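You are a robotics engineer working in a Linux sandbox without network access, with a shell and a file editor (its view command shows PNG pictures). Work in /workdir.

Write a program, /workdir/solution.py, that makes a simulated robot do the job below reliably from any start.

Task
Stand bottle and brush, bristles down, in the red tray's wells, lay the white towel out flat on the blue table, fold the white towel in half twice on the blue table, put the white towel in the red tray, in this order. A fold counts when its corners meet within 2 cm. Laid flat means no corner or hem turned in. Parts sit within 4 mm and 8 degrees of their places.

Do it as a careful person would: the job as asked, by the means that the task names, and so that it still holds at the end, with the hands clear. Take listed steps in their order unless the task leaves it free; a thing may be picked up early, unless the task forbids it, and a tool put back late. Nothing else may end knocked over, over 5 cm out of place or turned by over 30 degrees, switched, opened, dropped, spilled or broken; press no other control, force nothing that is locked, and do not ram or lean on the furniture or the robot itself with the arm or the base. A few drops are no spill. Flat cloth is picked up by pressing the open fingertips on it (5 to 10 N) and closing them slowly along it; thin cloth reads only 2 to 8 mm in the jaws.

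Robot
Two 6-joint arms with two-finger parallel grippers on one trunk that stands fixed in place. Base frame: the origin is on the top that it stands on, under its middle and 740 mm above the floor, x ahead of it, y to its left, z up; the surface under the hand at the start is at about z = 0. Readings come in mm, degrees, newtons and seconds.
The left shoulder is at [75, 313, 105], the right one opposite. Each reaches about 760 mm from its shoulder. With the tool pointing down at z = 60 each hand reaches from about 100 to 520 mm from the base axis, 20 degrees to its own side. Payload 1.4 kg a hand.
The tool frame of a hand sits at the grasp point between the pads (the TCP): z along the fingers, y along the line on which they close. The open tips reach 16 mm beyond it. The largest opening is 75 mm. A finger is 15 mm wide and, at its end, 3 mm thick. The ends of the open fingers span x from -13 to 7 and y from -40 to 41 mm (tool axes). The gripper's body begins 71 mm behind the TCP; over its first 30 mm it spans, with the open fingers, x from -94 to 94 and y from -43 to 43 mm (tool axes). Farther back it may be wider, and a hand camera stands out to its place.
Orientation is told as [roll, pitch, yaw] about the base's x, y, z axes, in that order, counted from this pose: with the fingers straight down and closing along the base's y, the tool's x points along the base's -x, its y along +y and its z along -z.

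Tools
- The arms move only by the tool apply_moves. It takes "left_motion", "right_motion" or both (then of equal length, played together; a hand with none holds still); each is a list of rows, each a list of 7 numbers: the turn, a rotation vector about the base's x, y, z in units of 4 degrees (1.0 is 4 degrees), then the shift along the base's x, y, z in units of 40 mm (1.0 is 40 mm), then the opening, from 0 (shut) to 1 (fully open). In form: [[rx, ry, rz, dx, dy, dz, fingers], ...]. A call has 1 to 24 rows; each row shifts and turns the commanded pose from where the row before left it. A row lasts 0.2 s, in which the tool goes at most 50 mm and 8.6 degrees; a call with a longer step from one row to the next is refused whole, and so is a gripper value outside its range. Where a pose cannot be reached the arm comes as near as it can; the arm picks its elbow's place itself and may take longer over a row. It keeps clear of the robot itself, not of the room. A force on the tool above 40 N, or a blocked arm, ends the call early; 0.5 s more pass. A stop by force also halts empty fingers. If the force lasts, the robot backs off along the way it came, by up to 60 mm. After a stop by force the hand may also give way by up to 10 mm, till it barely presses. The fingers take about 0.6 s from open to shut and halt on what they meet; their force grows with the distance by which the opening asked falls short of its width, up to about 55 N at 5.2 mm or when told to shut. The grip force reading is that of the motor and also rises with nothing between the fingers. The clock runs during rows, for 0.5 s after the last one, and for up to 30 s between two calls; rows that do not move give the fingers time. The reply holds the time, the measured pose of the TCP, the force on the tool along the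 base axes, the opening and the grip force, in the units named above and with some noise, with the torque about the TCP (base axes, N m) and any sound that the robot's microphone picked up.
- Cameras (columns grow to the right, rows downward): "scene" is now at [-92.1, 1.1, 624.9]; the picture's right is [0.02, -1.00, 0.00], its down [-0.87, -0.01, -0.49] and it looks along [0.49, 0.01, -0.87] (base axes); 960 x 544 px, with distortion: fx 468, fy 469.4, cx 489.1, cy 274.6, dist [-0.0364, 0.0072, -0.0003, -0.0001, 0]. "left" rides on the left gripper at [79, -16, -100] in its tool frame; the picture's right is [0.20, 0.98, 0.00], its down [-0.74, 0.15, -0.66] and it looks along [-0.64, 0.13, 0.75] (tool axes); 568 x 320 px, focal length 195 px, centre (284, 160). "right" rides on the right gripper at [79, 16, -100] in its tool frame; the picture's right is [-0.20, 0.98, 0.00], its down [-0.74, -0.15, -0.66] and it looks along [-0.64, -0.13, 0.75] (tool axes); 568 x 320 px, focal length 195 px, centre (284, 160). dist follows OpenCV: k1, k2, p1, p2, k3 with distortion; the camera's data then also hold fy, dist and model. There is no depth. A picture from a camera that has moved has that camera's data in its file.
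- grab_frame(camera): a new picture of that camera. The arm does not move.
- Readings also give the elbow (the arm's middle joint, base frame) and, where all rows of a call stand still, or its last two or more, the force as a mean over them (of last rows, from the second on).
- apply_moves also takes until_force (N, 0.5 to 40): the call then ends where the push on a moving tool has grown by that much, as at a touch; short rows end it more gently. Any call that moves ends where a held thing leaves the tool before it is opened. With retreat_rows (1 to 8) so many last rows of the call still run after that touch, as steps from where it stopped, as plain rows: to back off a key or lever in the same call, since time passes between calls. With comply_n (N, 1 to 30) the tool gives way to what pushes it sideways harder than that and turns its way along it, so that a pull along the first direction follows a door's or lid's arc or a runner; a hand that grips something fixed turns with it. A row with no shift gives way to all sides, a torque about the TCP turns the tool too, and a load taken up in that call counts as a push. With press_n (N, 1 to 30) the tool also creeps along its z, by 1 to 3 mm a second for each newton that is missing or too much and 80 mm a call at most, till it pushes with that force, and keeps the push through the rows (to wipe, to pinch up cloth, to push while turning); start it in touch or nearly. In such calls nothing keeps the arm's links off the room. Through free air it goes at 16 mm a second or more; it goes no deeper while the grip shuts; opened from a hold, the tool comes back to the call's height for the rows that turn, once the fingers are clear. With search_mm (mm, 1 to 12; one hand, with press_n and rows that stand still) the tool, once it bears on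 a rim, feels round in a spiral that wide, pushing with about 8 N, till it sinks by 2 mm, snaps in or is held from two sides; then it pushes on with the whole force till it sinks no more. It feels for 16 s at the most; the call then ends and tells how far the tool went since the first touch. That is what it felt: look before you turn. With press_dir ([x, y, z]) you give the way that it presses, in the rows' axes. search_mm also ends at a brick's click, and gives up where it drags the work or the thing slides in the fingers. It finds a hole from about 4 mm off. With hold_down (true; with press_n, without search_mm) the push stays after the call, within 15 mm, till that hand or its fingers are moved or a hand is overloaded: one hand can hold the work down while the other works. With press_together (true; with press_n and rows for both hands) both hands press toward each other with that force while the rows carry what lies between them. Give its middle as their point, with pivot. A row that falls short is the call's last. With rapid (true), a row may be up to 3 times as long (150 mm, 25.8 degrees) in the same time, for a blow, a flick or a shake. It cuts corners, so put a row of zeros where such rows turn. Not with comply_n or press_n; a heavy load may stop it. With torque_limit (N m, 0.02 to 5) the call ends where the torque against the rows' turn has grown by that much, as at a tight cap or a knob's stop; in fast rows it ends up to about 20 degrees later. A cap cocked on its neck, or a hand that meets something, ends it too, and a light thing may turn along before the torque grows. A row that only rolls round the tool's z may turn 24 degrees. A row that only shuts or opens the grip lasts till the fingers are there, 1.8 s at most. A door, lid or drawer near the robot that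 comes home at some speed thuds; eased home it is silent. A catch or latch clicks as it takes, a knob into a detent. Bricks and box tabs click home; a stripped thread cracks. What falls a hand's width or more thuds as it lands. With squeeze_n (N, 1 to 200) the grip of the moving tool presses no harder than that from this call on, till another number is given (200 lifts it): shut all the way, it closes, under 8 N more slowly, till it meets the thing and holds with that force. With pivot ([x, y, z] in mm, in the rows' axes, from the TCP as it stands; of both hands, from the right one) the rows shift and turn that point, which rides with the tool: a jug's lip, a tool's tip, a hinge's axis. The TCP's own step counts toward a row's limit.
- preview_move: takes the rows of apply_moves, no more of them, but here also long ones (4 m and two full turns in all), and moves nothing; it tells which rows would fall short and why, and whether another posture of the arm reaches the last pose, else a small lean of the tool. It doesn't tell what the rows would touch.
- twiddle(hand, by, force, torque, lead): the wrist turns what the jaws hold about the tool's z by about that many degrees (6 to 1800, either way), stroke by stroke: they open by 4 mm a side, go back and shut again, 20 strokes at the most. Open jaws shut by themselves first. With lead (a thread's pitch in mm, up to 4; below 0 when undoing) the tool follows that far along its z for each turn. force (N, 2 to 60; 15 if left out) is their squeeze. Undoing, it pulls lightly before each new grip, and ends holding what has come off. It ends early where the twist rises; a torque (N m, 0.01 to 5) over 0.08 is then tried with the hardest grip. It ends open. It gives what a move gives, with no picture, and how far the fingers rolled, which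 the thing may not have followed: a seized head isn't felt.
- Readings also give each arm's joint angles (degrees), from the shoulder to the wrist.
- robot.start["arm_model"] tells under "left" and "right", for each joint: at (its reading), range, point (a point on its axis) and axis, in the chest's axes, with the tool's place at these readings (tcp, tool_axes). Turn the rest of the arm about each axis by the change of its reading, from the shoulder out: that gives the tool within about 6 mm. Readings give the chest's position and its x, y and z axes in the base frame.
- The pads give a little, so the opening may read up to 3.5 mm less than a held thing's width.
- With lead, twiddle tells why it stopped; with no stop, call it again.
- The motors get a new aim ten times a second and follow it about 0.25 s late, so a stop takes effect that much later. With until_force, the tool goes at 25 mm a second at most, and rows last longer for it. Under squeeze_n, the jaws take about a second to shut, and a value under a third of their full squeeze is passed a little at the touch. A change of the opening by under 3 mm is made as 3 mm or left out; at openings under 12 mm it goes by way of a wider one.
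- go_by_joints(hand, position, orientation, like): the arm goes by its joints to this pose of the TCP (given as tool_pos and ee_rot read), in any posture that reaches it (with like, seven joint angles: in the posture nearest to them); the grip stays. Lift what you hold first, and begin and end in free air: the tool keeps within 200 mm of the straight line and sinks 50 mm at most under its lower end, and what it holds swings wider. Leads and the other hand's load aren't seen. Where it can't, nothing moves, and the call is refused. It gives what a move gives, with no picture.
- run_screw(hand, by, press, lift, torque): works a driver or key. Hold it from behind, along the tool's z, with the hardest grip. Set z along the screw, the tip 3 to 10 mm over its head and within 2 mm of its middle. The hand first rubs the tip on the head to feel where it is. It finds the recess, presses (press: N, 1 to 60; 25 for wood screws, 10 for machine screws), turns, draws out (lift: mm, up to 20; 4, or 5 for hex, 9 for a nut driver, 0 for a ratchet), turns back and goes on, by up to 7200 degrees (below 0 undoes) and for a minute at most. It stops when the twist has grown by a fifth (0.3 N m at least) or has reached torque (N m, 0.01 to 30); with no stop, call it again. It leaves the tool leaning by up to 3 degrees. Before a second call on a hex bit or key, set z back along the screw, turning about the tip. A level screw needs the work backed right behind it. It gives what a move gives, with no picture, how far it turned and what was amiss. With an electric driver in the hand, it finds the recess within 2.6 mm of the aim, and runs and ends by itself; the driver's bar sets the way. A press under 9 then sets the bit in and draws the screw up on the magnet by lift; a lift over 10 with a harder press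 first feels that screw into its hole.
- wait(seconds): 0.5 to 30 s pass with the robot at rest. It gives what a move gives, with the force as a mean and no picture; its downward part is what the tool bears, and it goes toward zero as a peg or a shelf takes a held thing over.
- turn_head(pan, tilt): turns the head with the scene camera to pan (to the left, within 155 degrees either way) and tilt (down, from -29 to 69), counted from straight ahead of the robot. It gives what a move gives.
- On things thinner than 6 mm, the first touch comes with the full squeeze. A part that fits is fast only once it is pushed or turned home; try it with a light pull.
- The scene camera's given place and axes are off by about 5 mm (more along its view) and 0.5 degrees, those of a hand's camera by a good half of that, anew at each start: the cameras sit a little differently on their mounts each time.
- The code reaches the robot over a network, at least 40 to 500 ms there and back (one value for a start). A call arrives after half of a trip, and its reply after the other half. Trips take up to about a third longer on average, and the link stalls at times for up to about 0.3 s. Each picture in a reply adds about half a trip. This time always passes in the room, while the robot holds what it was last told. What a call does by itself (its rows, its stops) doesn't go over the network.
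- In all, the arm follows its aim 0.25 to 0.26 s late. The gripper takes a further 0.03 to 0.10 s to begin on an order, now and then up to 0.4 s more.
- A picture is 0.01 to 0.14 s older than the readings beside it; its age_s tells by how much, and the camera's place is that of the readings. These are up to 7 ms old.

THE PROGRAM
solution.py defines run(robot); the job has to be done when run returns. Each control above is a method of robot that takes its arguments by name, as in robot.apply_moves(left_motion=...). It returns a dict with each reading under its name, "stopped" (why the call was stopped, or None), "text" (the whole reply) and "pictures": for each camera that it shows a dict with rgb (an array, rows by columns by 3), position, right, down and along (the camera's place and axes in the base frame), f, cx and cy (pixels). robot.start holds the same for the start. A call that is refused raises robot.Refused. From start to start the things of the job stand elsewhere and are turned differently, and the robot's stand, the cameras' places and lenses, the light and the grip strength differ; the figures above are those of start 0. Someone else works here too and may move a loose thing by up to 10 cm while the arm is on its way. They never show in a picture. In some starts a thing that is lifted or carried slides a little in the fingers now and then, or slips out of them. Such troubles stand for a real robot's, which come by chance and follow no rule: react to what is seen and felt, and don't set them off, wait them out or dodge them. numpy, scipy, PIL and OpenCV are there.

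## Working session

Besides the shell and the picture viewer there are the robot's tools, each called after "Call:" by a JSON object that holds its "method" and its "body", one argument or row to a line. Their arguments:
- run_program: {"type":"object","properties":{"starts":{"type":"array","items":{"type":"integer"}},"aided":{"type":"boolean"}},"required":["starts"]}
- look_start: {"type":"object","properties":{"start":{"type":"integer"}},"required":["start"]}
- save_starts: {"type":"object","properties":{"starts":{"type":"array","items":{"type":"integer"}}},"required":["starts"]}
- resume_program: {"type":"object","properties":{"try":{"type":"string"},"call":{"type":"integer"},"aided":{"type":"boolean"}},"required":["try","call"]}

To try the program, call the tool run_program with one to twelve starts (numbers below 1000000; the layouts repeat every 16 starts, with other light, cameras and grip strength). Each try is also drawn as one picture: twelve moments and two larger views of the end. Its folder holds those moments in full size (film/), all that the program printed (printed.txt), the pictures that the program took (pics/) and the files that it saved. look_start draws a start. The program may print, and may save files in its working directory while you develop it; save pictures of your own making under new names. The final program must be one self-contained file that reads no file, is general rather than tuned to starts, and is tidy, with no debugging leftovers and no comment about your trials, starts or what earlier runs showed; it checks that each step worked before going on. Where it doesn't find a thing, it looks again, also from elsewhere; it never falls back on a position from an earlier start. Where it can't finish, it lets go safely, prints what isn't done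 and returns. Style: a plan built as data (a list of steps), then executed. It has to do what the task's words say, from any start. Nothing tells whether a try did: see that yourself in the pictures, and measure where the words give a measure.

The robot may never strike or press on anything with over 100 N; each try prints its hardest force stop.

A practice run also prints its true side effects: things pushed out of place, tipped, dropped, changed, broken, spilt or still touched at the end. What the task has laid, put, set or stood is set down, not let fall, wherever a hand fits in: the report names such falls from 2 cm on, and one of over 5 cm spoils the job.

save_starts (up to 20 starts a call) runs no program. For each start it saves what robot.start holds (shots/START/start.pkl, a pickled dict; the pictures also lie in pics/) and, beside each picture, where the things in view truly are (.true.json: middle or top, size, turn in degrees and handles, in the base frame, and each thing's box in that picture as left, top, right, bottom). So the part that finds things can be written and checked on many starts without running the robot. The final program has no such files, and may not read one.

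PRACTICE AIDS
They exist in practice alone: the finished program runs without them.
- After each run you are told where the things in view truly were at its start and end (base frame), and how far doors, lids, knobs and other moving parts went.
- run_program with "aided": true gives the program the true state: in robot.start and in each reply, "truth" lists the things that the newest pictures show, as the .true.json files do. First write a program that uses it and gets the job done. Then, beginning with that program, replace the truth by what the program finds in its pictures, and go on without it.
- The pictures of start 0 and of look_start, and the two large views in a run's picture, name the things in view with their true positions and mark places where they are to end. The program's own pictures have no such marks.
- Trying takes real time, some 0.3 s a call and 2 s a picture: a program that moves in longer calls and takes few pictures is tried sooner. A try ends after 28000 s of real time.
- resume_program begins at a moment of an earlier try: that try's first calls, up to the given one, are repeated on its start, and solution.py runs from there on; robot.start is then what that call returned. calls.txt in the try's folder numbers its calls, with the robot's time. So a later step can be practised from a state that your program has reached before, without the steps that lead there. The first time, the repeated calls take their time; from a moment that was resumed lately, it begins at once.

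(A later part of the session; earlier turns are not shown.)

```bash
cd /workdir && cat src/a_geom.py src/b_rig.py src/c_view.py src/f_cell.py
```

```text
from collections import namedtuple
from contextlib import suppress
from itertools import product

import cv2
import numpy as np
from scipy.optimize import least_squares
from scipy.spatial.transform import Rotation

# All lengths are in mm and all angles in degrees, in the robot's base frame.

HANDS = ("left", "right")
UP = np.array([0.0, 0.0, 1.0])
FINGERS_DOWN = np.diag([-1.0, 1.0, -1.0])
FULL_OPENING = 75.0
BETWEEN_TIPS = np.array([-3.0, 0.0, 16.0])
ARM_FOOT = {"left": np.array([60.0, 300.0, 0.0]), "right": np.array([60.0, -300.0, 0.0])}


class Trouble(Exception):
    """A step did not go as it should."""


# ---------------------------------------------------------------- geometry

def at_height(p, z):
    return np.array([p[0], p[1], z], float)


def span(v):
    """Level length of a vector."""
    return float(np.hypot(v[0], v[1]))


def level(v):
    """Level unit vector along v."""
    return at_height(v, 0) / max(span(v), 1e-9)


def left_of(v):
    return np.array([-v[1], v[0], 0.0])


def bearing(v):
    return float(np.degrees(np.arctan2(v[1], v[0])))


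def heading(angle):
    return np.array([np.cos(np.radians(angle)), np.sin(np.radians(angle)), 0.0])


def wrapped(angle, period=360.0):
    return (angle + period / 2) % period - period / 2


def turn(vector):
    return Rotation.from_rotvec(vector, degrees=True).as_matrix()


def turn_between(start, end):
    return Rotation.from_matrix(end @ start.T).as_rotvec(degrees=True)


def facing(yaw):
    """Fingers straight down, the hand's camera looking along the bearing yaw."""
    return turn(UP * yaw) @ FINGERS_DOWN


def yaw_of(rotation):
    return bearing(rotation[:, 1]) - 90


def pointing(rotation, direction, angle):
    """The same tool, leaned so that its fingers point toward a level direction."""
    return turn(-left_of(level(direction)) * angle) @ rotation


def aligning(start, end):
    """The smallest rotation that takes one unit vector to another."""
    axis = np.cross(start, end)
    return turn(axis / max(np.linalg.norm(axis), 1e-9) * np.degrees(np.arccos(np.clip(start @ end, -1, 1))))


def joint_angles(hand, position, rotation):
    """The six joint angles for a tool pose, or None where the arm is too short."""
    upper, fore = 264.0, 252.3
    tool_x, tool_z = rotation[:, 0], rotation[:, 2]
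    knuckle = position - 44.7 * tool_x - 166.0 * tool_z - ARM_FOOT[hand]
    out = level(knuckle)
    pitch = np.arctan2(tool_z @ out, tool_z[2]) % (2 * np.pi)
    wrist = span(knuckle) - 20.0 - 74.1 * np.sin(pitch), knuckle[2] - 105.0 - 74.1 * np.cos(pitch)
    stretch = np.hypot(*wrist)
    if not 60.0 < stretch < 498.0:
        return None
    shoulder = np.arctan2(*wrist) - np.arccos((stretch**2 + upper**2 - fore**2) / (2 * stretch * upper))
    elbow = np.arccos((stretch**2 - upper**2 - fore**2) / (2 * upper * fore)) + np.radians(13.77)
    hinge = np.sin(pitch) * UP - np.cos(pitch) * out
    roll = np.arctan2(np.cross(hinge, tool_x) @ tool_z, -hinge @ tool_x)
    swing = np.arccos(np.clip(-tool_z @ left_of(out), -1, 1))
    return np.degrees([-np.arctan2(out[1], out[0]), shoulder, elbow, pitch - shoulder - elbow, swing, roll])


def reaches(hand, position, rotation):
    angles = joint_angles(hand, position, rotation)
    return angles is not None and bool(np.all(angles > [-140, -80, 5, -82, 10, -114])
                                       and np.all(angles < [165, 110, 168, 82, 170, 114]))


def leaned(hand, position, rotation, direction=None):
    """The rotation with the least lean (away from the arm's foot, unless told) that reaches, or None."""
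    direction = position - ARM_FOOT[hand] if direction is None else direction
    options = (pointing(rotation, direction, angle) for angle in range(80))
    return next((option for option in options if reaches(hand, position, option)), None)


def sag(rotation):
    """How much lower than it reads a hand hangs that has to lean this far to reach out."""
    return 0.44 * np.degrees(np.arccos(np.clip(-rotation[2, 2], -1, 1)))


def within_reach(hand, position, rotation):
    """A rotation near the wanted one with which the hand gets to a position."""
    outward = position - ARM_FOOT[hand]
    easing = turn_between(rotation, pointing(facing(bearing(outward)), outward, 25))
    for share in np.linspace(0, 1, 11):
        found = leaned(hand, position, turn(share * easing) @ rotation)
        if found is not None:
            return found
    raise Trouble(f"the {hand} hand cannot reach {np.round(position)}")



# ---------------------------------------------------------------- the robot

class Rig:
    """The robot, moved from where its readings say that it is."""

    def __init__(self, robot):
        self.robot = robot
        self.now = robot.start
        self.gap = {hand: self.opening(hand) if self.opening(hand) > 12 else 0.0 for hand in HANDS}

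    def position(self, hand):
        return np.array(self.now[hand + "_tool_pos"], float)

    def rotation(self, hand):
        return Rotation.from_euler("xyz", self.now[hand + "_ee_rot"], degrees=True).as_matrix() @ FINGERS_DOWN

    def opening(self, hand):
        return float(self.now[hand + "_opening"])

    def cut_short(self):
        return bool(self.now["stopped"]) or any("out of reach" in key for key in self.now)

    def play(self, steps, **options):
        """Run rows given per hand as (turn, shift, opening); False if they ended early."""
        rows = {hand + "_motion": [[*map(float, np.r_[np.divide(spin, 4), np.divide(shift, 40)]),
                                    float(np.clip(gap / FULL_OPENING, 0, 1))] for spin, shift, gap in own]
                for hand, own in steps.items()}
        for hand, own in steps.items():
            self.gap[hand] = own[-1][2]
        for first in range(0, len(next(iter(rows.values()))), 24):
            self.now = self.robot.apply_moves(**{key: own[first:first + 24] for key, own in rows.items()}, **options)
            if self.cut_short():
                return False
        return True

    def move(self, paths, pace=35.0, gap=None, **options):
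        """Take one or both hands through lists of (position, rotation), leaning where the reach needs it."""
        last = {hand: (self.position(hand), self.rotation(hand)) for hand in paths}
        sent = dict(last)
        steps = {hand: [] for hand in paths}
        for goals in zip(*paths.values()):
            legs = {hand: (np.asarray(p, float) - last[hand][0], turn_between(last[hand][1], r))
                    for hand, (p, r) in zip(paths, goals)}
            count = max(int(np.ceil(max(np.linalg.norm(shift) / pace, np.linalg.norm(spin) / 7.0, 1e-6)))
                        for shift, spin in legs.values())
            for _ in range(count):
                rows = {}
                for hand, (shift, spin) in legs.items():
                    p, r = last[hand] = last[hand][0] + shift / count, turn(spin / count) @ last[hand][1]
                    r = within_reach(hand, p, r)
                    rows[hand] = turn_between(sent[hand][1], r), p - sent[hand][0]
                    sent[hand] = p, r
                parts = max(int(np.linalg.norm(spin) / 8.2) + 1 for spin, _ in rows.values())
                for hand, (spin, shift) in rows.items():
                    steps[hand] += [(spin / parts, shift / parts, self.gap[hand] if gap is None else gap)] * parts
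        return self.play(steps, **options)

    def go(self, hand, position, rotation=None, **options):
        return self.move({hand: [(position, self.rotation(hand) if rotation is None else rotation)]}, **options)

    def shift(self, hands, *steps, **options):
        """Take the hands through the same steps one after the other."""
        return self.move({hand: [(self.position(hand) + way, self.rotation(hand)) for way in np.cumsum(steps, 0)]
                          for hand in hands}, **options)

    def travel(self, goals, height=185.0, gap=None):
        """Rise, swing round the arms' feet clear of all that stands, and come down at (position, rotation)."""
        paths = {}
        for hand, (position, rotation) in goals.items():
            ends = [(self.position(hand), self.rotation(hand)), (np.asarray(position, float), rotation)]
            polar = np.array([[span(p - ARM_FOOT[hand]), bearing(p - ARM_FOOT[hand]),
                               wrapped(yaw_of(r) - bearing(p - ARM_FOOT[hand])), max(p[2], height)] for p, r in ends])
            paths[hand] = [(at_height(ends[0][0], polar[0, 3]), ends[0][1])]
            for share in np.arange(1, 6) / 5:
                radius, angle, roll, z = polar[0] + share * (polar[1] - polar[0])
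                tilt = sum(weight * turn_between(facing(yaw_of(r)), r) @ facing(yaw_of(r))
                           for weight, (_, r) in zip((1 - share, share), ends))
                point = ARM_FOOT[hand] + radius * heading(angle) + z * UP
                paths[hand].append((point, facing(angle + roll) @ turn(tilt)))
            paths[hand].append(ends[1])
        arrived = self.move(paths, pace=45, gap=gap)
        short = max(np.linalg.norm(goal[0] - self.position(hand)) for hand, goal in goals.items())
        if not arrived and (self.now["stopped"] or short > 25):
            raise Trouble("an arm was stopped on its way")

    def nudge(self, shifts, pace=20.0, **options):
        """Shift the hands' commands as they are, without turning the tools."""
        count = int(max(np.linalg.norm(shift) for shift in shifts.values()) / pace) + 1
        return self.play({hand: [(0 * UP, np.divide(shift, count), self.gap[hand])] * count
                          for hand, shift in shifts.items()}, **options)

    def settle(self, goals, within=1.5):
        """Take up what the soft joints trail behind their goals."""
        for _ in range(4):
            misses = {hand: goal - self.position(hand) for hand, goal in goals.items()}
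            misses = {hand: miss for hand, miss in misses.items() if np.linalg.norm(miss) > within}
            if not misses:
                break
            self.nudge(misses)

    def fingertips(self, hand):
        return self.position(hand) + self.rotation(hand) @ BETWEEN_TIPS

    def fingers(self, hands, gap, rows=1, **options):
        return self.play({hand: [(0 * UP, 0 * UP, self.gap[hand] + (gap - self.gap[hand]) * (row + 1) / rows)
                                 for row in range(rows)] for hand in hands}, **options)

    def press(self, hands, force, rows=7, **options):
        self.play({hand: [(0 * UP, 0 * UP, self.gap[hand])] * rows for hand in hands},
                  press_n=force, press_dir=[0, 0, -1], **options)

    def bear_down(self, hand, force, floor=0.0, rows=8):
        """Press until the tool sinks no more, or has come down to a height."""
        for _ in range(8):
            height = self.position(hand)[2]
            self.press([hand], force, rows)
            if self.position(hand)[2] > height - 2 or self.position(hand)[2] < floor:
                break

    def lift_off(self, hands, rise=6.0):
        """Rise out of a press until the tools really move."""
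        goals = {hand: self.position(hand)[2] + rise for hand in hands}
        for _ in range(6):
            low = {hand: UP * (goal - self.position(hand)[2] + 6) for hand, goal in goals.items()
                   if self.position(hand)[2] < goal - 1}
            if not low:
                break
            self.nudge(low)

    def withdraw(self, hands):
        """Open the fingers where they are and rise; an arm that is at a joint's end rises by its joints."""
        for hand in hands:
            self.fingers([hand], 50, rows=2, squeeze_n=200)
            goal = self.position(hand) + 70 * UP
            if not self.go(hand, goal, pace=20) and self.position(hand)[2] < goal[2] - 35:
                rotation = within_reach(hand, goal + 50 * UP, facing(bearing(goal - ARM_FOOT[hand]))) @ FINGERS_DOWN
                with suppress(self.robot.Refused):
                    self.now = self.robot.go_by_joints(
                        hand=hand, position=(goal + 50 * UP).tolist(),
                        orientation=Rotation.from_matrix(rotation).as_euler("xyz", degrees=True).tolist())


def still_holding(rig, hands, thing="towel"):
    if any(rig.opening(hand) < 0.7 for hand in hands):
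        raise Trouble(f"the {thing} is not in the fingers")
# ---------------------------------------------------------------- pictures

class View:
    """A picture with its camera's place, its colours taken relative to the blue table's."""

    def __init__(self, picture, shift=0.0):
        self.rgb = cv2.GaussianBlur(np.asarray(picture["rgb"], np.float32), (0, 0), 0.6)
        self.origin = np.array(picture["position"], float) + shift
        self.axes = np.array([picture["right"], picture["down"], picture["along"]], float)
        self.focal = np.array([picture["f"], picture.get("fy", picture["f"])], float)
        self.centre = np.array([picture["cx"], picture["cy"]], float) - 0.5
        self.distortion = np.array(picture.get("dist", np.zeros(5)), float)

        logs = np.log(self.rgb + 4)
        smooth = cv2.blur(logs, (7, 7)).reshape(-1, 3)
        smooth = smooth[(smooth[:, 1] > 3.6) & (smooth[:, 2] - smooth[:, 1] > -0.1)]
        blueness = smooth[:, 2] - smooth[:, 0]
        table = smooth[blueness > max(np.percentile(blueness, 95) - 0.15, 0.1)] if len(smooth) else smooth
        logs -= np.median(table, 0) if len(table) > 500 else np.float32([4.62, 4.79, 4.92])
        self.red, self.light, self.blue = logs[..., 0] - logs[..., 1], logs[..., 1], logs[..., 2] - logs[..., 1]
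        self.colour = np.dstack([self.red, self.blue, 0.4 * self.light])

    def mask(self, kind):
        red, blue, light = self.red, self.blue, self.light
        if kind == "table":
            found = (abs(red - blue) < 0.2) & (abs(red + blue) < 0.25) & (light > -0.9)
        elif kind == "white":
            found = (red - blue > 0.18) & (red - blue < 0.62) & (red > 0) & (red < 0.33) & (light > -0.35)
        elif kind == "red":
            found = (red > 0.6) & (red + blue > 0.25)
        elif kind == "green":
            found = (red < -0.15) & (blue < -0.3)
        else:
            found = (red > 0.25) & (blue < -0.35) & (red + blue < 0.25)
        return found.astype(np.float32)

    def project(self, points):
        local = (np.asarray(points, float) - self.origin) @ self.axes.T
        depth = np.maximum(local[..., 2], 1.0)
        x, y = local[..., 0] / depth, local[..., 1] / depth
        k1, k2, p1, p2, k3 = self.distortion
        r2 = np.minimum(x * x + y * y, 3.0)
        gain = 1 + r2 * (k1 + r2 * (k2 + r2 * k3))
        bent = [x * gain + 2 * p1 * x * y + p2 * (r2 + 2 * x * x), y * gain + 2 * p2 * x * y + p1 * (r2 + 2 * y * y)]
        return np.stack(bent, -1) * self.focal + self.centre

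    def on_plane(self, pixels, z):
        flat = (np.asarray(pixels, float) - self.centre) / self.focal
        straight = cv2.undistortPoints(flat.reshape(-1, 1, 2), np.eye(3), self.distortion).reshape(flat.shape)
        rays = straight @ self.axes[:2] + self.axes[2]
        return self.origin + rays * (z - self.origin[2]) / np.minimum(rays[..., 2:], -1e-3)

    def shows(self, pixels, margin):
        return np.all((pixels > margin) & (pixels < np.array(self.rgb.shape[1::-1]) - margin), -1)


def sample(image, pixels):
    """Interpolated values of an image at a two-dimensional array of pixels; zero outside it."""
    pixels = np.clip(pixels, -1e4, 1e4).astype(np.float32)
    return cv2.remap(image, pixels[..., 0], pixels[..., 1], cv2.INTER_LINEAR)


def grid(low, high, step, z):
    """Points of a level grid, x along the rows and y along the columns."""
    x, y = np.meshgrid(np.arange(low[0], high[0], step), np.arange(low[1], high[1], step))
    return np.dstack([x, y, np.full(x.shape, float(z))])


# ---------------------------------------------------------------- the workplace

class Cell:
    """The robot with its cameras, and what it has last seen of the table and the tray."""

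    def __init__(self, robot):
        self.robot, self.rig = robot, Rig(robot)
        self.camera_offsets = {hand: camera_offset(View(robot.start["pictures"][hand]), self.rig.position(hand),
                                                   self.rig.rotation(hand), self.rig.opening(hand)) for hand in HANDS}
        self.table = self.tray = None
        self.head = None
        self.towel_was = None
        self.tray_shift = np.zeros(3)

    def look(self, camera):
        picture = self.robot.grab_frame(camera=camera)["pictures"][camera]
        return View(picture, self.rig.rotation(camera) @ self.camera_offsets[camera] if camera in HANDS else 0.0)

    def park(self, hands=HANDS):
        """Swing the arms out to the sides, where they hide nothing."""
        goals = {hand: (ARM_FOOT[hand] + radius * heading(angle) + 190 * UP, facing(angle))
                 for hand, radius, angle in (("left", 350, 92), ("right", 460, -94)) if hand in hands}
        goals = {hand: goal for hand, goal in goals.items() if span(goal[0] - self.rig.position(hand)) > 30}
        if goals:
            self.rig.travel(goals)

    def survey(self, finder, name, park=True):
        """What finder makes of the scene camera's picture; the head turns elsewhere while it finds nothing."""
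        if park:
            self.park()
        for head in ((0, 55), (25, 45), (-25, 45), (0, 66)):
            if head != self.head:
                self.robot.turn_head(pan=head[0], tilt=head[1])
                self.head = head
            view = self.look("scene")
            if self.table is None:
                self.table = find_table(view)
            self.tray = find_tray(view) or self.tray
            found = finder(view) if self.table is not None and self.tray else None
            if found is not None:
                return found
        raise Trouble(f"the {name} is not to be seen")

    def in_tray(self, point):
        return self.tray[0] + self.tray[1] @ point

    def from_tray(self, points):
        return (points - self.tray[0]) @ self.tray[1]
```

```bash
cd /workdir && cat dev/f1hem.py dev/f1tr.py dev/f2data.py dev/f2mid.py dev/mk2.sh dev/final.sh
```

```text
exec(open('/workdir/dev/off.py').read())
sys.path.insert(0,'/workdir/dev'); import f1tr
out=[]
for c in f1tr.cases(sys.argv[1:]):
    H=c['h']
    try: p,n,t=logged(c['d'])[c['tag']+'_'+H]
    except Exception: continue
    v=View(p); pos,rot=hand(n,H); tips=pos+rot@BETWEEN_TIPS
    ahead=heading(yaw_of(rot)+90); inward=INWARD[H]*left_of(ahead)
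    ahead=level(rot[:,1]*np.sign(rot[0,1])); inward=INWARD[H]*left_of(ahead)
    steps=np.arange(-10,50,.5); F=[]
    for s in (-24,-16,-8,0,8,16,24,32):
        pts=tips-16*UP+steps[:,None,None]*ahead+(s+np.arange(-3,4))[:,None]*inward
        w=v.mask('white'); bare=sample(v.mask('table')*(1-w),v.project(pts)).mean(1)>.5
        i=np.argmax(bare) if bare.any() else None
        ok=i is not None and i>4 and sample(w,v.project(pts))[i-5:i-2].mean()>.3
        F.append(steps[i] if ok else np.nan)
    c['F']=np.array(F); c['tz']=tips[2]; c['lean']=np.degrees(np.arccos(-rot[2,2])); c['tips']=tips; out.append(c)
pickle.dump(out,open('/tmp/f1hem.pkl','wb'))
np.set_printoptions(precision=1)
for H in HANDS:
    C=[c for c in out if c['h']==H]; e=np.array([c['e'][0] for c in C]); F=np.array([c['F'] for c in C]); print(H,len(C),'e',e.mean().round(1),e.std().round(1),'valid',np.isfinite(F).mean(0))
    X={'dd':np.array([c['dd'][0] for c in C]),'lean':np.array([c['lean'] for c in C]),'op':np.array([c['op'] for c in C]),'z':np.array([c['tz']-.44*c['lean'] for c in C]),'ddy':np.array([c['dd'][1] for c in C])}
    for k in range(F.shape[1]): X[f'h{k}']=F[:,k]
    for xs in [['dd']]+[[f'h{k}'] for k in range(8)]+[['h3','lean'],['h3','op'],['h3','z'],['h3','dd'],['h2','h4'],['h3','op','lean','z']]:
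        A=np.c_[np.array([X[x] for x in xs]).T,np.ones(len(e))]; ok=np.isfinite(A).all(1)&(abs(e)<20)
        if ok.sum()<8: continue
        w=np.linalg.lstsq(A[ok],e[ok],rcond=None)[0]; print('  ',ok.sum(),dict(zip(xs+['1'],np.round(w,2).tolist())),'res',np.std(e[ok]-A[ok]@w).round(1))
import sys,re,glob,ast,numpy as np
np.set_printoptions(suppress=True,precision=0,linewidth=220)
def vecs(l): return [np.array(v.split(),float) for v in re.findall(r'\[([-\d. ]+)\]',l)]
def cases(runs):
 for run in runs:
  for d in sorted(glob.glob(f'/workdir/runs/{run}_start*'),key=lambda d:int(d.split('start')[1])):
    try: notes=open(d+'/notes.txt').read().split('\n'); tr=open(d+'/trace.txt').read().split('\n')
    except FileNotFoundError: continue
    k=[i for i,l in enumerate(notes) if ' over L' in l]
    if not k: continue
    k=k[0]; t=float(notes[k].split()[0]); s=max(i for i in range(k) if 'STEP' in notes[i]); ls=notes[s:k+2]
    T=[(float(l.split()[0]),np.array(ast.literal_eval(re.search(r'(\[\[.*\]\])',l).group(1)),float),l) for l in tr if '[[' in l]
    j=max(i for i,x in enumerate(T) if x[0]<=t+.05); ov=T[j][1]; op=T[j+1][1]; fin=T[j+2][1]
    for n,h in enumerate(('left','right')):
        a,b=(3,2) if h=='left' else (0,1)
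        if ov[a][2]<ov[b][2]: a,b=b,a
        cl=[vecs(l) for l in ls if f' corner {h}' in l]
        if not cl: continue
        seen=cl[-1][0]+cl[-1][1]; tips=vecs(ls[-1])[n]
        m=re.search(h[0].upper()+r' (\[[^]]*\]) (\[[^]]*\]) F\S+ \S+ \S+ o(\S+)',notes[k])
        held=[vecs(l)[0] for l in ls if f' held {h}' in l][-1]
        yield dict(run=run,s=d.split('start')[1],d=d,h=h,e=(fin[a]-fin[b])[:2],o=ov[a]-ov[b],p=op[a]-op[b],dd=tips-seen,true=tips-ov[b],rot=np.array(ast.literal_eval(m.group(2))),op=float(m.group(3)),held=held,bot=(fin[b]-ov[b])[:2],pos=ov[b],tag=[l.split()[2] for l in ls if ' look ' in l and l.split()[3]==h][-1],n=sum(' pinched '+h[0].upper() in l for l in ls))
if __name__=='__main__':
  C=list(cases(sys.argv[1:]))
  for h in ('left','right'):
    for c in sorted([c for c in C if c['h']==h],key=lambda c:c['e'][0]):
        print(c['run'],c['s'],h[0],'e',c['e'],'over',c['o'],'open',c['p'],'tips-seen',c['dd'],'tips-true',c['true'][:2],'rot',c['rot'][:2],'o',c['op'],'held',c['held'][:2],'bot',c['bot'],'at',c['pos'][:2],c['n'])
import sys,re,glob,ast,itertools,numpy as np
np.set_printoptions(suppress=True,precision=1,linewidth=200)
def cs(l):
    m=re.search(r'(\[\[.*\]\]) top (\S+)',l)
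    return np.array(ast.literal_eval(m.group(1)),float) if m else None
def steps(d):
    S=[]
    for l in open(d+'/notes.txt'):
        if 'STEP' in l: S.append([l.split('STEP')[1].strip(),[]])
        elif S: S[-1][1].append(l)
    return S
def sp(c): return max(np.hypot(*(p-q)[:2]) for p,q in itertools.combinations(c,2))
def cases(runs):
  for run in runs:
    for d in sorted(glob.glob(f'/workdir/runs/{run}_start*'),key=lambda d:int(d.split('start')[1])):
        S=steps(d); f2=[ls for n,ls in S if n=='fold_across']
        if len(f2)!=1 or not any(' over ' in l for l in f2[0]): continue
        L=[cs(l) for l in f2[0] if ' scene' in l and cs(l) is not None]
        if not L: continue
        a,b=L[0],L[-1]; o=[1,0,3,2] if a[1][2]<a[0][2] else [0,1,2,3]
        st=[ls for n,ls in S if n=='stow_towel']; E=None
        if len(st)==1 and run!='073':
            E=[cs(l) for l in st[0] if ' scene' in l and cs(l) is not None][-1][o]
        yield run,d,a[o],b[o],E,f2[0],o
if __name__=='__main__':
    rng=np.random.default_rng(0); R=[]; shifts=[]
    C=list(cases(sys.argv[1:]))
    shifts=[(E-E[0]-(b-b[0]))[:,:2] for *_,a,b,E,ls,o in C if E is not None]
    for run,d,a,b,E,ls,o in C:
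        r=(b-b[0])[:,:2]; R.append(r)
        print(run,d.split('start')[1].rjust(3),'before R',(a[1]-a[0])[:2],'L',(a[2]-a[3])[:2],'after R',r[1],'L',r[2]-r[3],'gain',(r[2]-r[3])[1]+(a[2]-a[3])[1],'z',b[:,2],'S',round(sp(r)),'own',round(np.hypot(*(r[2]-r[3]))))
    top=np.array([0,0,1,1])[:,None]
    for sig in (0,2,3,4,5):
        best=[]
        for ox in (-3,-2,0):
          for oy in (-4,-2,0):
            f=[]
            for r in R:
                c=r-top*((r[2]+r[3]-r[0]-r[1])/2-[ox,oy])
                for _ in range(60):
                    q=c+top*rng.normal(0,sig,2); f.append((sp(q)>20,sp(q+shifts[rng.integers(len(shifts))])>20))
            f=np.array(f); best.append((f.any(1).mean().round(3),f.mean(0).round(3).tolist(),ox,oy))
        print(sig,min(best))
import sys; sys.path.insert(0,'/workdir/dev')
from f2data import *
def vecs(l): return [np.array(v.split(),float) for v in re.findall(r'\[([-\d. ]+)\]',l)]
M=[]
for run,d,a,b,E,ls,o in cases(sys.argv[1:]):
    tr=[l for l in open(d+'/trace.txt') if '[[' in l]; t=[float(l.split()[0]) for l in ls if ' over R' in l][0]
    ov=[cs(l) for l in tr if float(l.split()[0])<=t+.05][-1][o]
    mid=lambda c:((c[2]+c[3]-c[0]-c[1])/2)[:2]
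    hs=[l for l in ls if 'hand sees' in l]; held=[vecs(l)[0] for l in ls if ' held' in l][-1]; dry=[l for l in ls if ' dry' in l][0].split()[2]
    pin=[l for l in ls if 'pinched' in l][-1]; op=re.search(r' o(\S+)',pin).group(1)
    M.append(mid(b))
    print(run,d.split('start')[1],'mid',mid(b),'over',mid(ov),'z',ov[2:,2],'bottom moved',((b[0]+b[1]-a[0]-a[1])/2)[:2],'o',op,'held',held[:2],'dry',dry,'tw',[l.split()[-2] for l in hs],'skew',round((a[2]+a[3]-a[0]-a[1])[0]/2),'S',round(sp(b)))
print(np.mean(M,0),np.std(M,0))
#!/bin/bash
# debug build without extra pictures
cd /workdir; cat src/[a-z]_*.py | sed -E "/#D\$/{s/; cell\.look\('[a-z]+'\)//g; /^ *cell\.look\('[a-z]+'\)  #D/d; /with suppress\(Trouble\): NOTE/d}" > solution.py; cat dev/dbg2.py dev/$1.py >> solution.py; python3 -c "import ast;ast.parse(open('solution.py').read())"; grep -n "look('" solution.py; date
#!/bin/bash
cd /workdir; python3 - <<'P'
import glob,re
s='\n\n\n'.join(open(f).read().strip('\n') for f in sorted(glob.glob('src/[a-z]_*.py')))
s='\n'.join(l for l in s.split('\n') if not l.endswith('#D')).rstrip('\n')+'\n'
s=re.sub(r'\n{4,}','\n\n\n',s)
open('solution.py','w').write(s)
P
python3 -m pyflakes solution.py; python3 -c "import ast;ast.parse(open('solution.py').read())"; grep -n "NOTE\|SHOW\|_WATCH\|VAR\b\|look('" solution.py; wc solution.py; awk 'length>125' solution.py; date
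```

```bash
cd /workdir && cat dev/p15.py; cat dev/p4.py; ls runs | tail -30; cat runs/07[678]*/notes.txt | cut -c1-260 | head -70
```

```text
def _corners(rig):
    t=rig.now.get('truth'); t=t if isinstance(t,list) else t['things']
    t=[x for x in t if 'towel' in x['name']][0]
    return np.array(t['own_corners'],float),t['top_z']
_VARS={
 'A': [(-80,135,30),(-60,126,30),(-40,117,30),(-20,108,30),(-7,97,25),(7,86,20),(20,75,15),(31,60,8),(42,46,0)],
 'B': [(-80,135,30),(-55,134,30),(-25,132,30),(-7,129,28),(12,125,25),(22,105,18),(32,85,12),(37,65,6),(42,46,0)],
 'C': [(-80,135,10),(-55,134,5),(-25,132,0),(-7,129,0),(12,125,0),(22,105,0),(32,85,0),(37,65,0),(42,46,0)],
 'D': [(-250,70,55),(-170,72,52),(-120,72,50),(-80,72,48),(-50,72,40),(-20,72,30),(10,70,20),(35,66,10),(58,60,0),(50,46,0)],
 'E': [(-250,85,35),(-180,120,15),(-130,135,5),(-90,150,0),(-60,150,0),(-35,140,0),(-10,110,0),(8,75,0),(18,46,0)],
}
def run(robot):
    pics=robot.start.setdefault('pictures',{})
    for h in HANDS:
        if h not in pics: pics[h]=robot.grab_frame(camera=h)['pictures'][h]
    cell=Cell(robot); _WATCH[0]='towel'
    rig, towel = cell.rig, survey_towel(cell)
    c=np.array([x for x in cell.truth if 'towel' in x['name']][0]['own_corners'],float); o=[1,0,3,2] if c[1,2]<c[0,2] else [0,1,2,3]
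    first=c[o]-c[o[0]]; print('first',first[1:,:2].astype(int).tolist())
    def rec(tag):
        c,top=_corners(rig); c=c[o]; d=c-c[0]-first
        print(tag,np.round(d[1:,:2]).astype(int).tolist(),'tail',np.round(cell.from_tray(c[0])[:2]).astype(int).tolist(),'z',np.round(c[:,2]).astype(int).tolist(),'o',rig.opening('left'))
    crease = towel.edge((sum(towel.near.values()) + sum(towel.far.values())) / 4, towel.left)
    scoop_crease(cell, towel, crease)
    rig.lift_off(["left"]); rec('grip')
    def poses(*stations):
        return [(cell.in_tray([0, y, z]) + cell.tray_shift, pointing(facing(0), heading(-90), tilt)) for y, z, tilt in stations]
    lifted = rig.position("left") + [0, 25, 28], pointing(rig.rotation("left"), heading(90), 13)
    carry(rig, {"left": [lifted] + (poses((-250, 85, 35), (-180, 125, 30)) if NAME in 'ABC' else [])}, 14); rec('pre')
    for st in _VARS[NAME]:
        carry(rig, {"left": poses(st)}, 14); rec(str(st))
    rig.fingers(["left"], 36)
    rig.shift(["left"], [0, -10, 90], pace=15); rec('end'); cell.look('scene'); cell.look('right')
071_start151
072_start212
072_start213
072_start214
072_start215
072_start216
072_start217
072_start218
072_start219
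072_start220
072_start221
072_start222
072_start223
073_start152
073_start153
073_start154
073_start155
073_start156
073_start157
073_start158
073_start159
073_start160
073_start161
073_start162
073_start163
074_start145
075_start145
076_start145
077_start145
078_start145
 459.9 look 000 scene  [[328, -448, 9], [332, -446, 3], [327, -448, 25], [317, -457, 12]] top 37.0 open 0.28
 473.2 look 001 scene  [[328, -448, 9], [332, -446, 3], [327, -448, 25], [317, -457, 12]] top 37.0 open 0.28
 473.2 still there 0.0
 487.6 under L [278.9, -270.2, 46.2] [-65.0, -0.7, -0.1] F[-2.0, 7.2, 3.4] o54.4 g0.1 
 516.6 look 002 scene  [[312, 74, 13], [315, 74, 7], [320, 79, 27], [302, 72, 18]] top 39.0 open 0.28
 516.6 look 003 right  [[312, 74, 13], [315, 74, 7], [320, 79, 27], [302, 72, 18]] top 39.0 open 0.28
 459.9 look 000 scene  [[328, -448, 9], [332, -446, 3], [327, -448, 25], [317, -457, 12]] top 37.0 open 0.28
 473.1 look 001 scene  [[328, -448, 9], [332, -446, 3], [327, -448, 25], [317, -457, 12]] top 37.0 open 0.28
 473.1 still there 0.0
 487.5 under L [278.4, -270.6, 46.3] [-65.0, -0.8, -0.2] F[-1.7, 6.7, 3.2] o54.4 g0.1 
 516.1 look 002 scene  [[319, 92, 12], [322, 95, 7], [328, 92, 26], [311, 87, 17]] top 38.0 open 0.27
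 516.1 look 003 right  [[319, 92, 12], [322, 95, 7], [328, 92, 26], [311, 87, 17]] top 38.0 open 0.27
 459.9 look 000 scene  [[328, -448, 9], [332, -446, 3], [327, -448, 25], [317, -457, 12]] top 37.0 open 0.28
 473.4 look 001 scene  [[328, -448, 9], [332, -446, 3], [327, -448, 25], [317, -457, 12]] top 37.0 open 0.28
 473.4 still there 0.0
 487.8 under L [278.3, -270.8, 46.3] [-65.0, -0.7, -0.3] F[-1.9, 7.1, 3.6] o54.4 g0.1 
 517.2 look 002 scene  [[313, 97, 13], [316, 94, 7], [321, 102, 27], [302, 93, 18]] top 50.0 open 0.27
 517.2 look 003 right  [[313, 97, 13], [316, 94, 7], [321, 102, 27], [302, 93, 18]] top 50.0 open 0.27
```

```bash
cd /workdir && cat src/g_parts.py
```

```text
# ---------------------------------------------------------------- bottle and brush

# Balls (x, y, z, radius) that cover the left hand with its camera, in the tool's axes.
HAND_BALLS = np.array([[x, side * y, z, radius] for side in (1, -1) for x, y, z, radius in (
    (-3, 40, 6, 11), (-8, 44, -18, 15), (-32, 44, -24, 14), (-10, 50, -52, 19), (-45, 50, -52, 19),
    (-78, 50, -58, 17), (-20, 22, -94, 24), (-70, 22, -94, 24))] + [[90, -16, -110, 26], [45, -8, -128, 22]])
SHOULDER_BALLS = np.array([[60, 300, 60, 45], [70, 300, 115, 55]])


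def part_balls(part, foot):
    sizes = (18, 23), (45, 21), (70, 20), (part.height - 12, 13)
    return np.array([[*(foot + UP * z), radius] for z, radius in sizes])


def clearance(poses, obstacles, held=None):
    """The least gap between the left hand (and a part that it holds upright) and the obstacles along a path."""
    least = 100.0
    for (start, rotation), (end, last_rotation) in zip(poses, poses[1:]):
        for share in np.linspace(0, 1, 12):
            position = start + share * (end - start)
            turned = turn(share * turn_between(rotation, last_rotation)) @ rotation
            if not reaches("left", position, pointing(turned, position - ARM_FOOT["left"], 8)) \
                    and not reaches("left", position, turned):
                return -100.0
            balls = np.c_[HAND_BALLS[:, :3] @ turned.T + position, HAND_BALLS[:, 3]]
            if held:
                balls = np.vstack([balls, part_balls(held, position - UP * held.grip_height)])
            gaps = np.linalg.norm(balls[:, None, :3] - obstacles[:, :3], axis=2) - balls[:, 3:] - obstacles[:, 3]
            least = min(least, gaps.min(initial=least))
    return least


def carrying_path(cell, part, start, rotation, part_yaw, obstacles):
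    """The clearest way from a grip to just over the part's well, and its clearance.

    It runs high enough for a part that slides down in the fingers to pass over the tray's wall.
    """
    goal = cell.in_tray(part.well) + UP * (part.grip_height + 38)
    yaw = yaw_of(rotation)
    if len(part.yaws) > 1:
        fitting = wrapped(bearing(cell.tray[1][:, 0]) - part_yaw, 180)
        spins = [fitting, fitting - 180 * np.sign(fitting)]
    else:
        spins = [bearing(goal - ARM_FOOT["left"]) + side - yaw for side in (0, 35, -35, 55, -55)]
    best = -np.inf, None, None
    for spin in spins:
        end = turn(UP * spin) @ rotation
        for rise, back, aside in ((85, 0, 0), (85, 80, 0), (85, 80, 70), (85, 80, -70), (145, 80, 0)):
            lifted = start + UP * rise
            via = lifted - back * heading(yaw) + aside * heading(yaw + 90)
            over = at_height(goal, lifted[2])
            path = [(start, rotation), (start + UP * 85, rotation), (via, rotation),
                    ((via + over) / 2, turn(UP * spin / 2) @ rotation), (over, end), (goal, end)]
            gap = clearance(path + [(goal - UP * 38, end)], obstacles, part)
            merit = min(gap, 18) - (rise + back + abs(aside)) / 60 - abs(spin) / 90
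            if merit > best[0]:
                best = merit, path[1:], gap
    return best[1:]


def choose_grip(cell, part, foot, part_yaw, obstacles):
    """A hand rotation that reaches the part and its well and keeps clear of the other part."""
    point = foot + UP * part.grip_height
    radial = bearing(point - ARM_FOOT["left"])
    best = -np.inf, None
    for aside in (0, 25, -25, 50, -50):
        upright = facing(radial + aside)
        least = next((lean for lean in range(10, 60, 3)
                      if reaches("left", point + UP * 25, pointing(upright, heading(radial + aside), lean))), None)
        for lean in (max(least, 20), least) if least else ():
            rotation = pointing(upright, heading(radial + aside), lean)
            gap = min(clearance([(point - 85 * rotation[:, 2], rotation), (point, rotation)], obstacles),
                      carrying_path(cell, part, point, rotation, part_yaw, obstacles)[1])
            if min(gap, 15) > best[0]:
                best = min(gap, 15), rotation
            if gap >= 15:
                return rotation
    if best[0] < 0:
        raise Trouble(f"no hand fits to the {part.name}")
    return best[1]


def grip_from_above(point, axis):
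    """A hand rotation that closes across a fallen part at a point, the fingers pointing to its foot if they can."""
    for yaw, lean, most in ((bearing(axis), 0, 25), (bearing(-axis), 28, 50), (bearing(axis), 0, 50)):
        rotation = leaned("left", point + 50 * UP, pointing(facing(yaw), heading(yaw), lean))
        if rotation is not None and -rotation[2, 2] > np.cos(np.radians(most)):
            return rotation
    raise Trouble("it lies out of reach")


def find_part(cell, view, part, tilt_slack, down=False):
    """Foot and rotation of a part, whether it stands or has fallen; down tells that it was last seen fallen."""
    standing = find_standing(view, part, cell.table, tilt_slack)
    to_beat = standing[2] + (-0.25 if down else 0.06) if standing else 0.0
    fallen = find_fallen(view, part, cell.table, tilt_slack, cell.tray) if to_beat < 0.71 else None
    best = fallen if fallen and fallen[2] > to_beat else standing
    NOTE('find', part.name, standing and round(standing[2], 2), fallen and (round(fallen[2], 2), fallen[0], fallen[1][:, 2] * 100))  #D
    return best and best[:2]


def has_fallen(foot, rotation):
    return rotation[2, 2] < 0.97 or foot[2] > 20


def refit_part(view, part, foot, rotation, swings=()):
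    """The part near where it was thought to be; it may have slid a little, or swung by one of these turns."""
    pivot = foot + rotation[:, 2] * part.grip_height
    across = view.axes[0]
    starts = [(0 * UP, -slide * rotation[:, 2]) for slide in (0, 9, 22, 35, 48)]
    starts += [(swing, 0 * UP) for swing in (9 * across, -9 * across, *swings)]
    fits = [fit_shape(view, part.shape, pivot + shift + turn(spin) @ (foot - pivot), turn(spin) @ rotation,
                      pivot + shift, [3, 3, 5, 3, 3, 3], (6, 4, 3, 2, 1.5, 1.5)) for spin, shift in starts]
    best = max(fits, key=lambda fit: fit[2])
    best = fits[0] if fits[0][2] > best[2] - 0.06 else best
    if best[2] < 0.35:
        raise Trouble(f"the {part.name} is not where it should be")
    return best[:2]


def refit_tray(cell, view, last):
    """The tray as the left hand's camera sees it, sought from where it last saw it and round its known place."""
    shifts = np.vstack([ring(12, 0, count=5), ring(25, 0, count=8)])
    guesses = [last] + [(cell.tray[0] + shift, cell.tray[1]) for shift in shifts]
    fits = [fit_shape(view, TRAY, *guess, cell.rig.position("left"), [4, 4, 4, 8, 8, 5],
                      (14, 10, 8, 6, 4, 3, 2, 1.5, 1.5)) for guess in guesses]
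    wells = (ROUND_WELL + SQUARE_WELL) / 2
    strays = [span(fit[0] + fit[1] @ wells - cell.in_tray(wells)) for fit in fits]
    (position, rotation, confirmed), stray = max(zip(fits, strays), key=lambda pair: pair[0][2] - pair[1] / 200)
    NOTE('tray fit', round(confirmed, 2), round(stray, 1))  #D
    if confirmed < 0.3 or stray > 40:
        raise Trouble("the tray is not where it was")
    return position, rotation


def settle_quarter_turn(part, sightings):
    """The last sighting's rotation, or that turned by a quarter where all the pictures together fit it better."""
    options = [turn(UP * yaw) for yaw in ((0, 90) if len(part.yaws) > 1 else (0,))]
    scores = [sum(fit_shape(view, part.shape, foot, rotation @ option, foot + rotation[:, 2] * part.grip_height,
                            [2, 2, 8, 3, 3, 3], (4, 3, 2, 1.5, 1.5))[2] for view, foot, rotation in sightings)
              for option in options]
    NOTE('quarter', np.round(scores, 2).tolist())  #D
    return sightings[-1][2] @ options[int(np.argmax(scores))]


def approach_part(cell, part, foot, rotation, obstacles):
    """Hover before the part until the hand's camera finds it where it was expected; gives that sighting."""
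    for _ in range(4):
        if has_fallen(foot, rotation):
            aim, back, gap = foot + rotation[:, 2] * part.height / 2, 145, 46
            grip = grip_from_above(foot + rotation[:, 2] * part.top_height, rotation[:, 2])
            grip = within_reach("left", aim - back * grip[:, 2], grip)
        else:
            aim, back, gap = foot + rotation[:, 2] * part.grip_height, 85, FULL_OPENING
            grip = choose_grip(cell, part, foot, bearing(rotation[:, 0]), obstacles)
        cell.rig.travel({"left": (aim - back * grip[:, 2], grip)}, gap=gap)
        view = cell.look("left")
        seen = find_part(cell, view, part, 3.0, has_fallen(foot, rotation))
        if seen is None:
            break
        if span(seen[0] - foot) < 30 and seen[1][:, 2] @ rotation[:, 2] > 0.9 \
                and has_fallen(*seen) == has_fallen(foot, rotation):
            return view, *seen
        foot, rotation = seen
    raise Trouble(f"the {part.name} is no longer there")


def straddle_part(cell, part, sighting, short=0.0, within=(3.5, 1.5, 4)):
    """Bring the open fingers squarely to both sides of the part, short of its axis; gives the last sighting."""
    rig, sightings = cell.rig, [sighting]
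    for _ in range(5):
        _, foot, rotation = sightings[-1]
        axis, (_, closing, fingers) = rotation[:, 2], rig.rotation("left").T
        point = foot + axis * part.grip_height - short * fingers
        miss = rig.rotation("left").T @ (point - rig.position("left"))
        NOTE('straddle', miss, round(closing @ axis, 2))  #D
        if np.all(abs(miss) < within) and abs(closing @ axis) < 0.05:
            break
        square = np.cross(np.cross(axis, closing), axis)
        rig.go("left", point, aligning(closing, square / np.linalg.norm(square)) @ rig.rotation("left"), pace=20)
        rig.settle({"left": point}, 1.0)
        view = cell.look("left")
        sightings.append((view, *refit_part(view, part, foot, rotation)))
    return *sightings[-1][:2], settle_quarter_turn(part, sightings)


def turn_upright(cell, part, rotation):
    """Stand a part held across its top in the tray, and bring the hand over it while the grip is slack.

    The place and the way that the hand leans are those in which the arm can lean far. Gives foot and rotation.
    """
    rig, held = cell.rig, cell.rig.rotation("left").T @ rotation
    if held[0, 2] < 0:
        foot, away, yaw, most = cell.in_tray([-70, -125, 4]), heading(0), 0, 70
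    else:
        foot, away, yaw, most = cell.in_tray([60, -125, 4]), heading(-118), 62, 48
    slanted = pointing(facing(yaw), away, min(np.degrees(np.arccos(-held[2, 2])), most))
    top = foot + slanted @ held[:, 2] * part.grip_height
    rig.travel({"left": (top + 20 * away + 55 * UP, slanted)}, height=175 + 75 * rotation[2, 2])
    rig.go("left", top + 14 * UP, pace=10, until_force=12)
    rig.bear_down("left", 2, rows=4)
    SHOW('stood', ['left'])  #D
    rig.fingers(["left"], 0, rows=2, squeeze_n=4)
    rig.go("left", foot + UP * part.grip_height, pointing(facing(yaw), heading(yaw), 10), pace=6)
    SHOW('swung', ['left'])  #D
    rig.fingers(["left"], 0, rows=4, squeeze_n=200)
    rig.shift(["left"], 40 * UP, pace=15)
    still_holding(rig, ["left"], part.name)
    rotation = rig.rotation("left") @ held
    return refit_part(cell.look("left"), part, rig.position("left") - UP * part.grip_height,
                      aligning(rotation[:, 2], UP) @ rotation, [angle * left_of(away) for angle in (-20, 20, 35)])


def grasp_part(cell, part, sighting):
    """Take the part, upright; gives it with the grip that holds it, and its foot and rotation in the tool's axes."""
    rig = cell.rig
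    if has_fallen(*sighting[1:]):
        part = part._replace(grip_height=part.top_height, grip_width=part.top_width)
        sighting = straddle_part(cell, part, straddle_part(cell, part, sighting, 55, (12, 12, 12)), 24, (2.5, 2.5, 3))
        rig.nudge({"left": 17 * rig.rotation("left")[:, 2]}, pace=6)
        rig.fingers(["left"], part.grip_width + 12)
        rig.fingers(["left"], 0, rows=4, squeeze_n=200)
        SHOW('taken', ['left'])  #D
        still_holding(rig, ["left"], part.name)
        part = part._replace(grip_height=part.top_height + 7)
        foot, rotation = turn_upright(cell, part, sighting[2])
        NOTE('hangs', foot, rotation[:, 2] * 100)  #D
    else:
        _, foot, rotation = straddle_part(cell, part, sighting)
        rig.fingers(["left"], part.grip_width + 12)
        rig.fingers(["left"], 0, rows=4, squeeze_n=200)
        rig.fingers(["left"], 0, rows=3)
        if abs(rig.opening("left") - part.grip_width) > 3:
            raise Trouble(f"the {part.name} does not sit straight in the fingers")
        foot, rotation = refit_part(cell.look("left"), part, foot, rotation)
    return part, (rig.rotation("left").T @ (foot - rig.position("left")), rig.rotation("left").T @ rotation)


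def carry_part(rig, part, path):
    """Follow a path; a part that has slid in the fingers and was caught again is carried on."""
    for pose in path:
        arrived = rig.go("left", *pose, pace=30)
        still_holding(rig, ["left"], part.name)
        if not arrived and not ("left the tool" in str(rig.now["stopped"]) and rig.go("left", *pose, pace=30)):
            raise Trouble(f"the {part.name} was stopped on its way")


def seat_part(cell, part, held):
    """Lower the held part into its well, guided by the hand's camera."""
    rig, (origin, tray), on_rim, presses = cell.rig, cell.tray, False, 0
    for _ in range(12):
        still_holding(rig, ["left"], part.name)
        view, hand, tool = cell.look("left"), rig.position("left"), rig.rotation("left")
        origin, tray = refit_tray(cell, view, (origin, tray))
        foot, rotation = refit_part(view, part, hand + tool @ held[0], tool @ held[1])
        height = (foot - origin) @ tray[:, 2]
        if on_rim and abs(height - part.rim) < 6:
            ray = foot - view.origin
            foot = foot + ray * (part.rim - height) / (ray @ tray[:, 2])
        held = tool.T @ (foot - hand), tool.T @ rotation

        to_base = cell.tray[1] @ tray.T
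        tilt = turn_between(np.eye(3), aligning(to_base @ rotation[:, 2], UP))
        twist = -wrapped(bearing(tray.T @ rotation[:, 0]), 180) if len(part.yaws) > 1 else 0.0
        spin = tilt * (np.linalg.norm(tilt) > 6) + UP * twist * (abs(twist) > 3)
        miss = to_base @ (origin + tray @ at_height(part.well, part.rim + 4) - foot)
        NOTE('seat', part.name, presses, on_rim, round(height, 1), miss, tilt, round(twist, 1))  #D
        if on_rim:
            rig.lift_off(["left"], 4)
        lever = to_base @ (hand - foot)
        goal = hand + miss + turn(spin) @ lever - lever
        if spin.any():
            rig.go("left", goal, turn(spin) @ tool, pace=15)
        rig.settle({"left": goal}, 0.8)
        on_rim = not spin.any() and span(miss) < (8 if on_rim else 3.5)
        if on_rim:
            height, presses = rig.position("left")[2], presses + 1
            if presses > 2:
                rig.press(["left"], 5, rows=8, search_mm=5)
                NOTE('search', rig.now['text'][:400])  #D
            rig.bear_down("left", 5)
            NOTE('sunk', height - rig.position("left")[2])  #D
            if height - rig.position("left")[2] > part.rim - 9:
                return
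    raise Trouble(f"the {part.name} does not go into its well")


def standing_in_well(cell, view, part):
    foot = cell.in_tray(part.well)
    seen, rotation, confirmed = fit_shape(view, part.shape, foot, cell.tray[1], foot,
                                          [2, 2, 2, 3, 3, 2], (3, 2, 1.5, 1.5))
    NOTE('in well', part.name, seen - foot, round(confirmed, 2))  #D
    return confirmed > 0.4 and np.linalg.norm(seen - foot) < 8 and rotation[2, 2] > 0.99


def stand_part(cell, name):
    rig, part = cell.rig, PARTS[name]
    other, = (other for other in PARTS.values() if other is not part)

    def locate(view):
        found = find_part(cell, view, part, 0.3)
        return found and (found, find_standing(view, other, cell.table, 0.3))

    try:
        found, standing = cell.survey(locate, name)
    except Trouble:
        rig.travel({"left": (ARM_FOOT["left"] + 380 * heading(-45) + 220 * UP, facing(-45))}, height=220)
        found, standing = cell.survey(locate, name, park=False)
    obstacles = np.vstack([SHOULDER_BALLS, part_balls(other, standing[0] if standing else cell.in_tray(other.well))])
    part, held = grasp_part(cell, part, approach_part(cell, part, *found, obstacles))
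    path, _ = carrying_path(cell, part, at_height(rig.position("left"), part.grip_height), rig.rotation("left"),
                            bearing(rig.rotation("left") @ held[1][:, 0]), obstacles)
    carry_part(rig, part, path[:-1])
    if rig.opening("left") > part.grip_width - 4:
        carry_part(rig, part, path[-1:])
    try:
        seat_part(cell, part, held)
    except Trouble:
        carry_part(rig, part, path[-2::-1])
        raise
    cell.tray_shift = at_height(rig.position("left") - cell.in_tray(part.well), 0)
    NOTE('tray shift', cell.tray_shift)  #D
    rig.fingers(["left"], part.grip_width + 22, rows=2, squeeze_n=200)
    rig.go("left", rig.position("left") - 85 * rig.rotation("left")[:, 2], pace=20)


def part_stands(cell, name):
    return cell.survey(lambda view: standing_in_well(cell, view, PARTS[name]), "tray")
```

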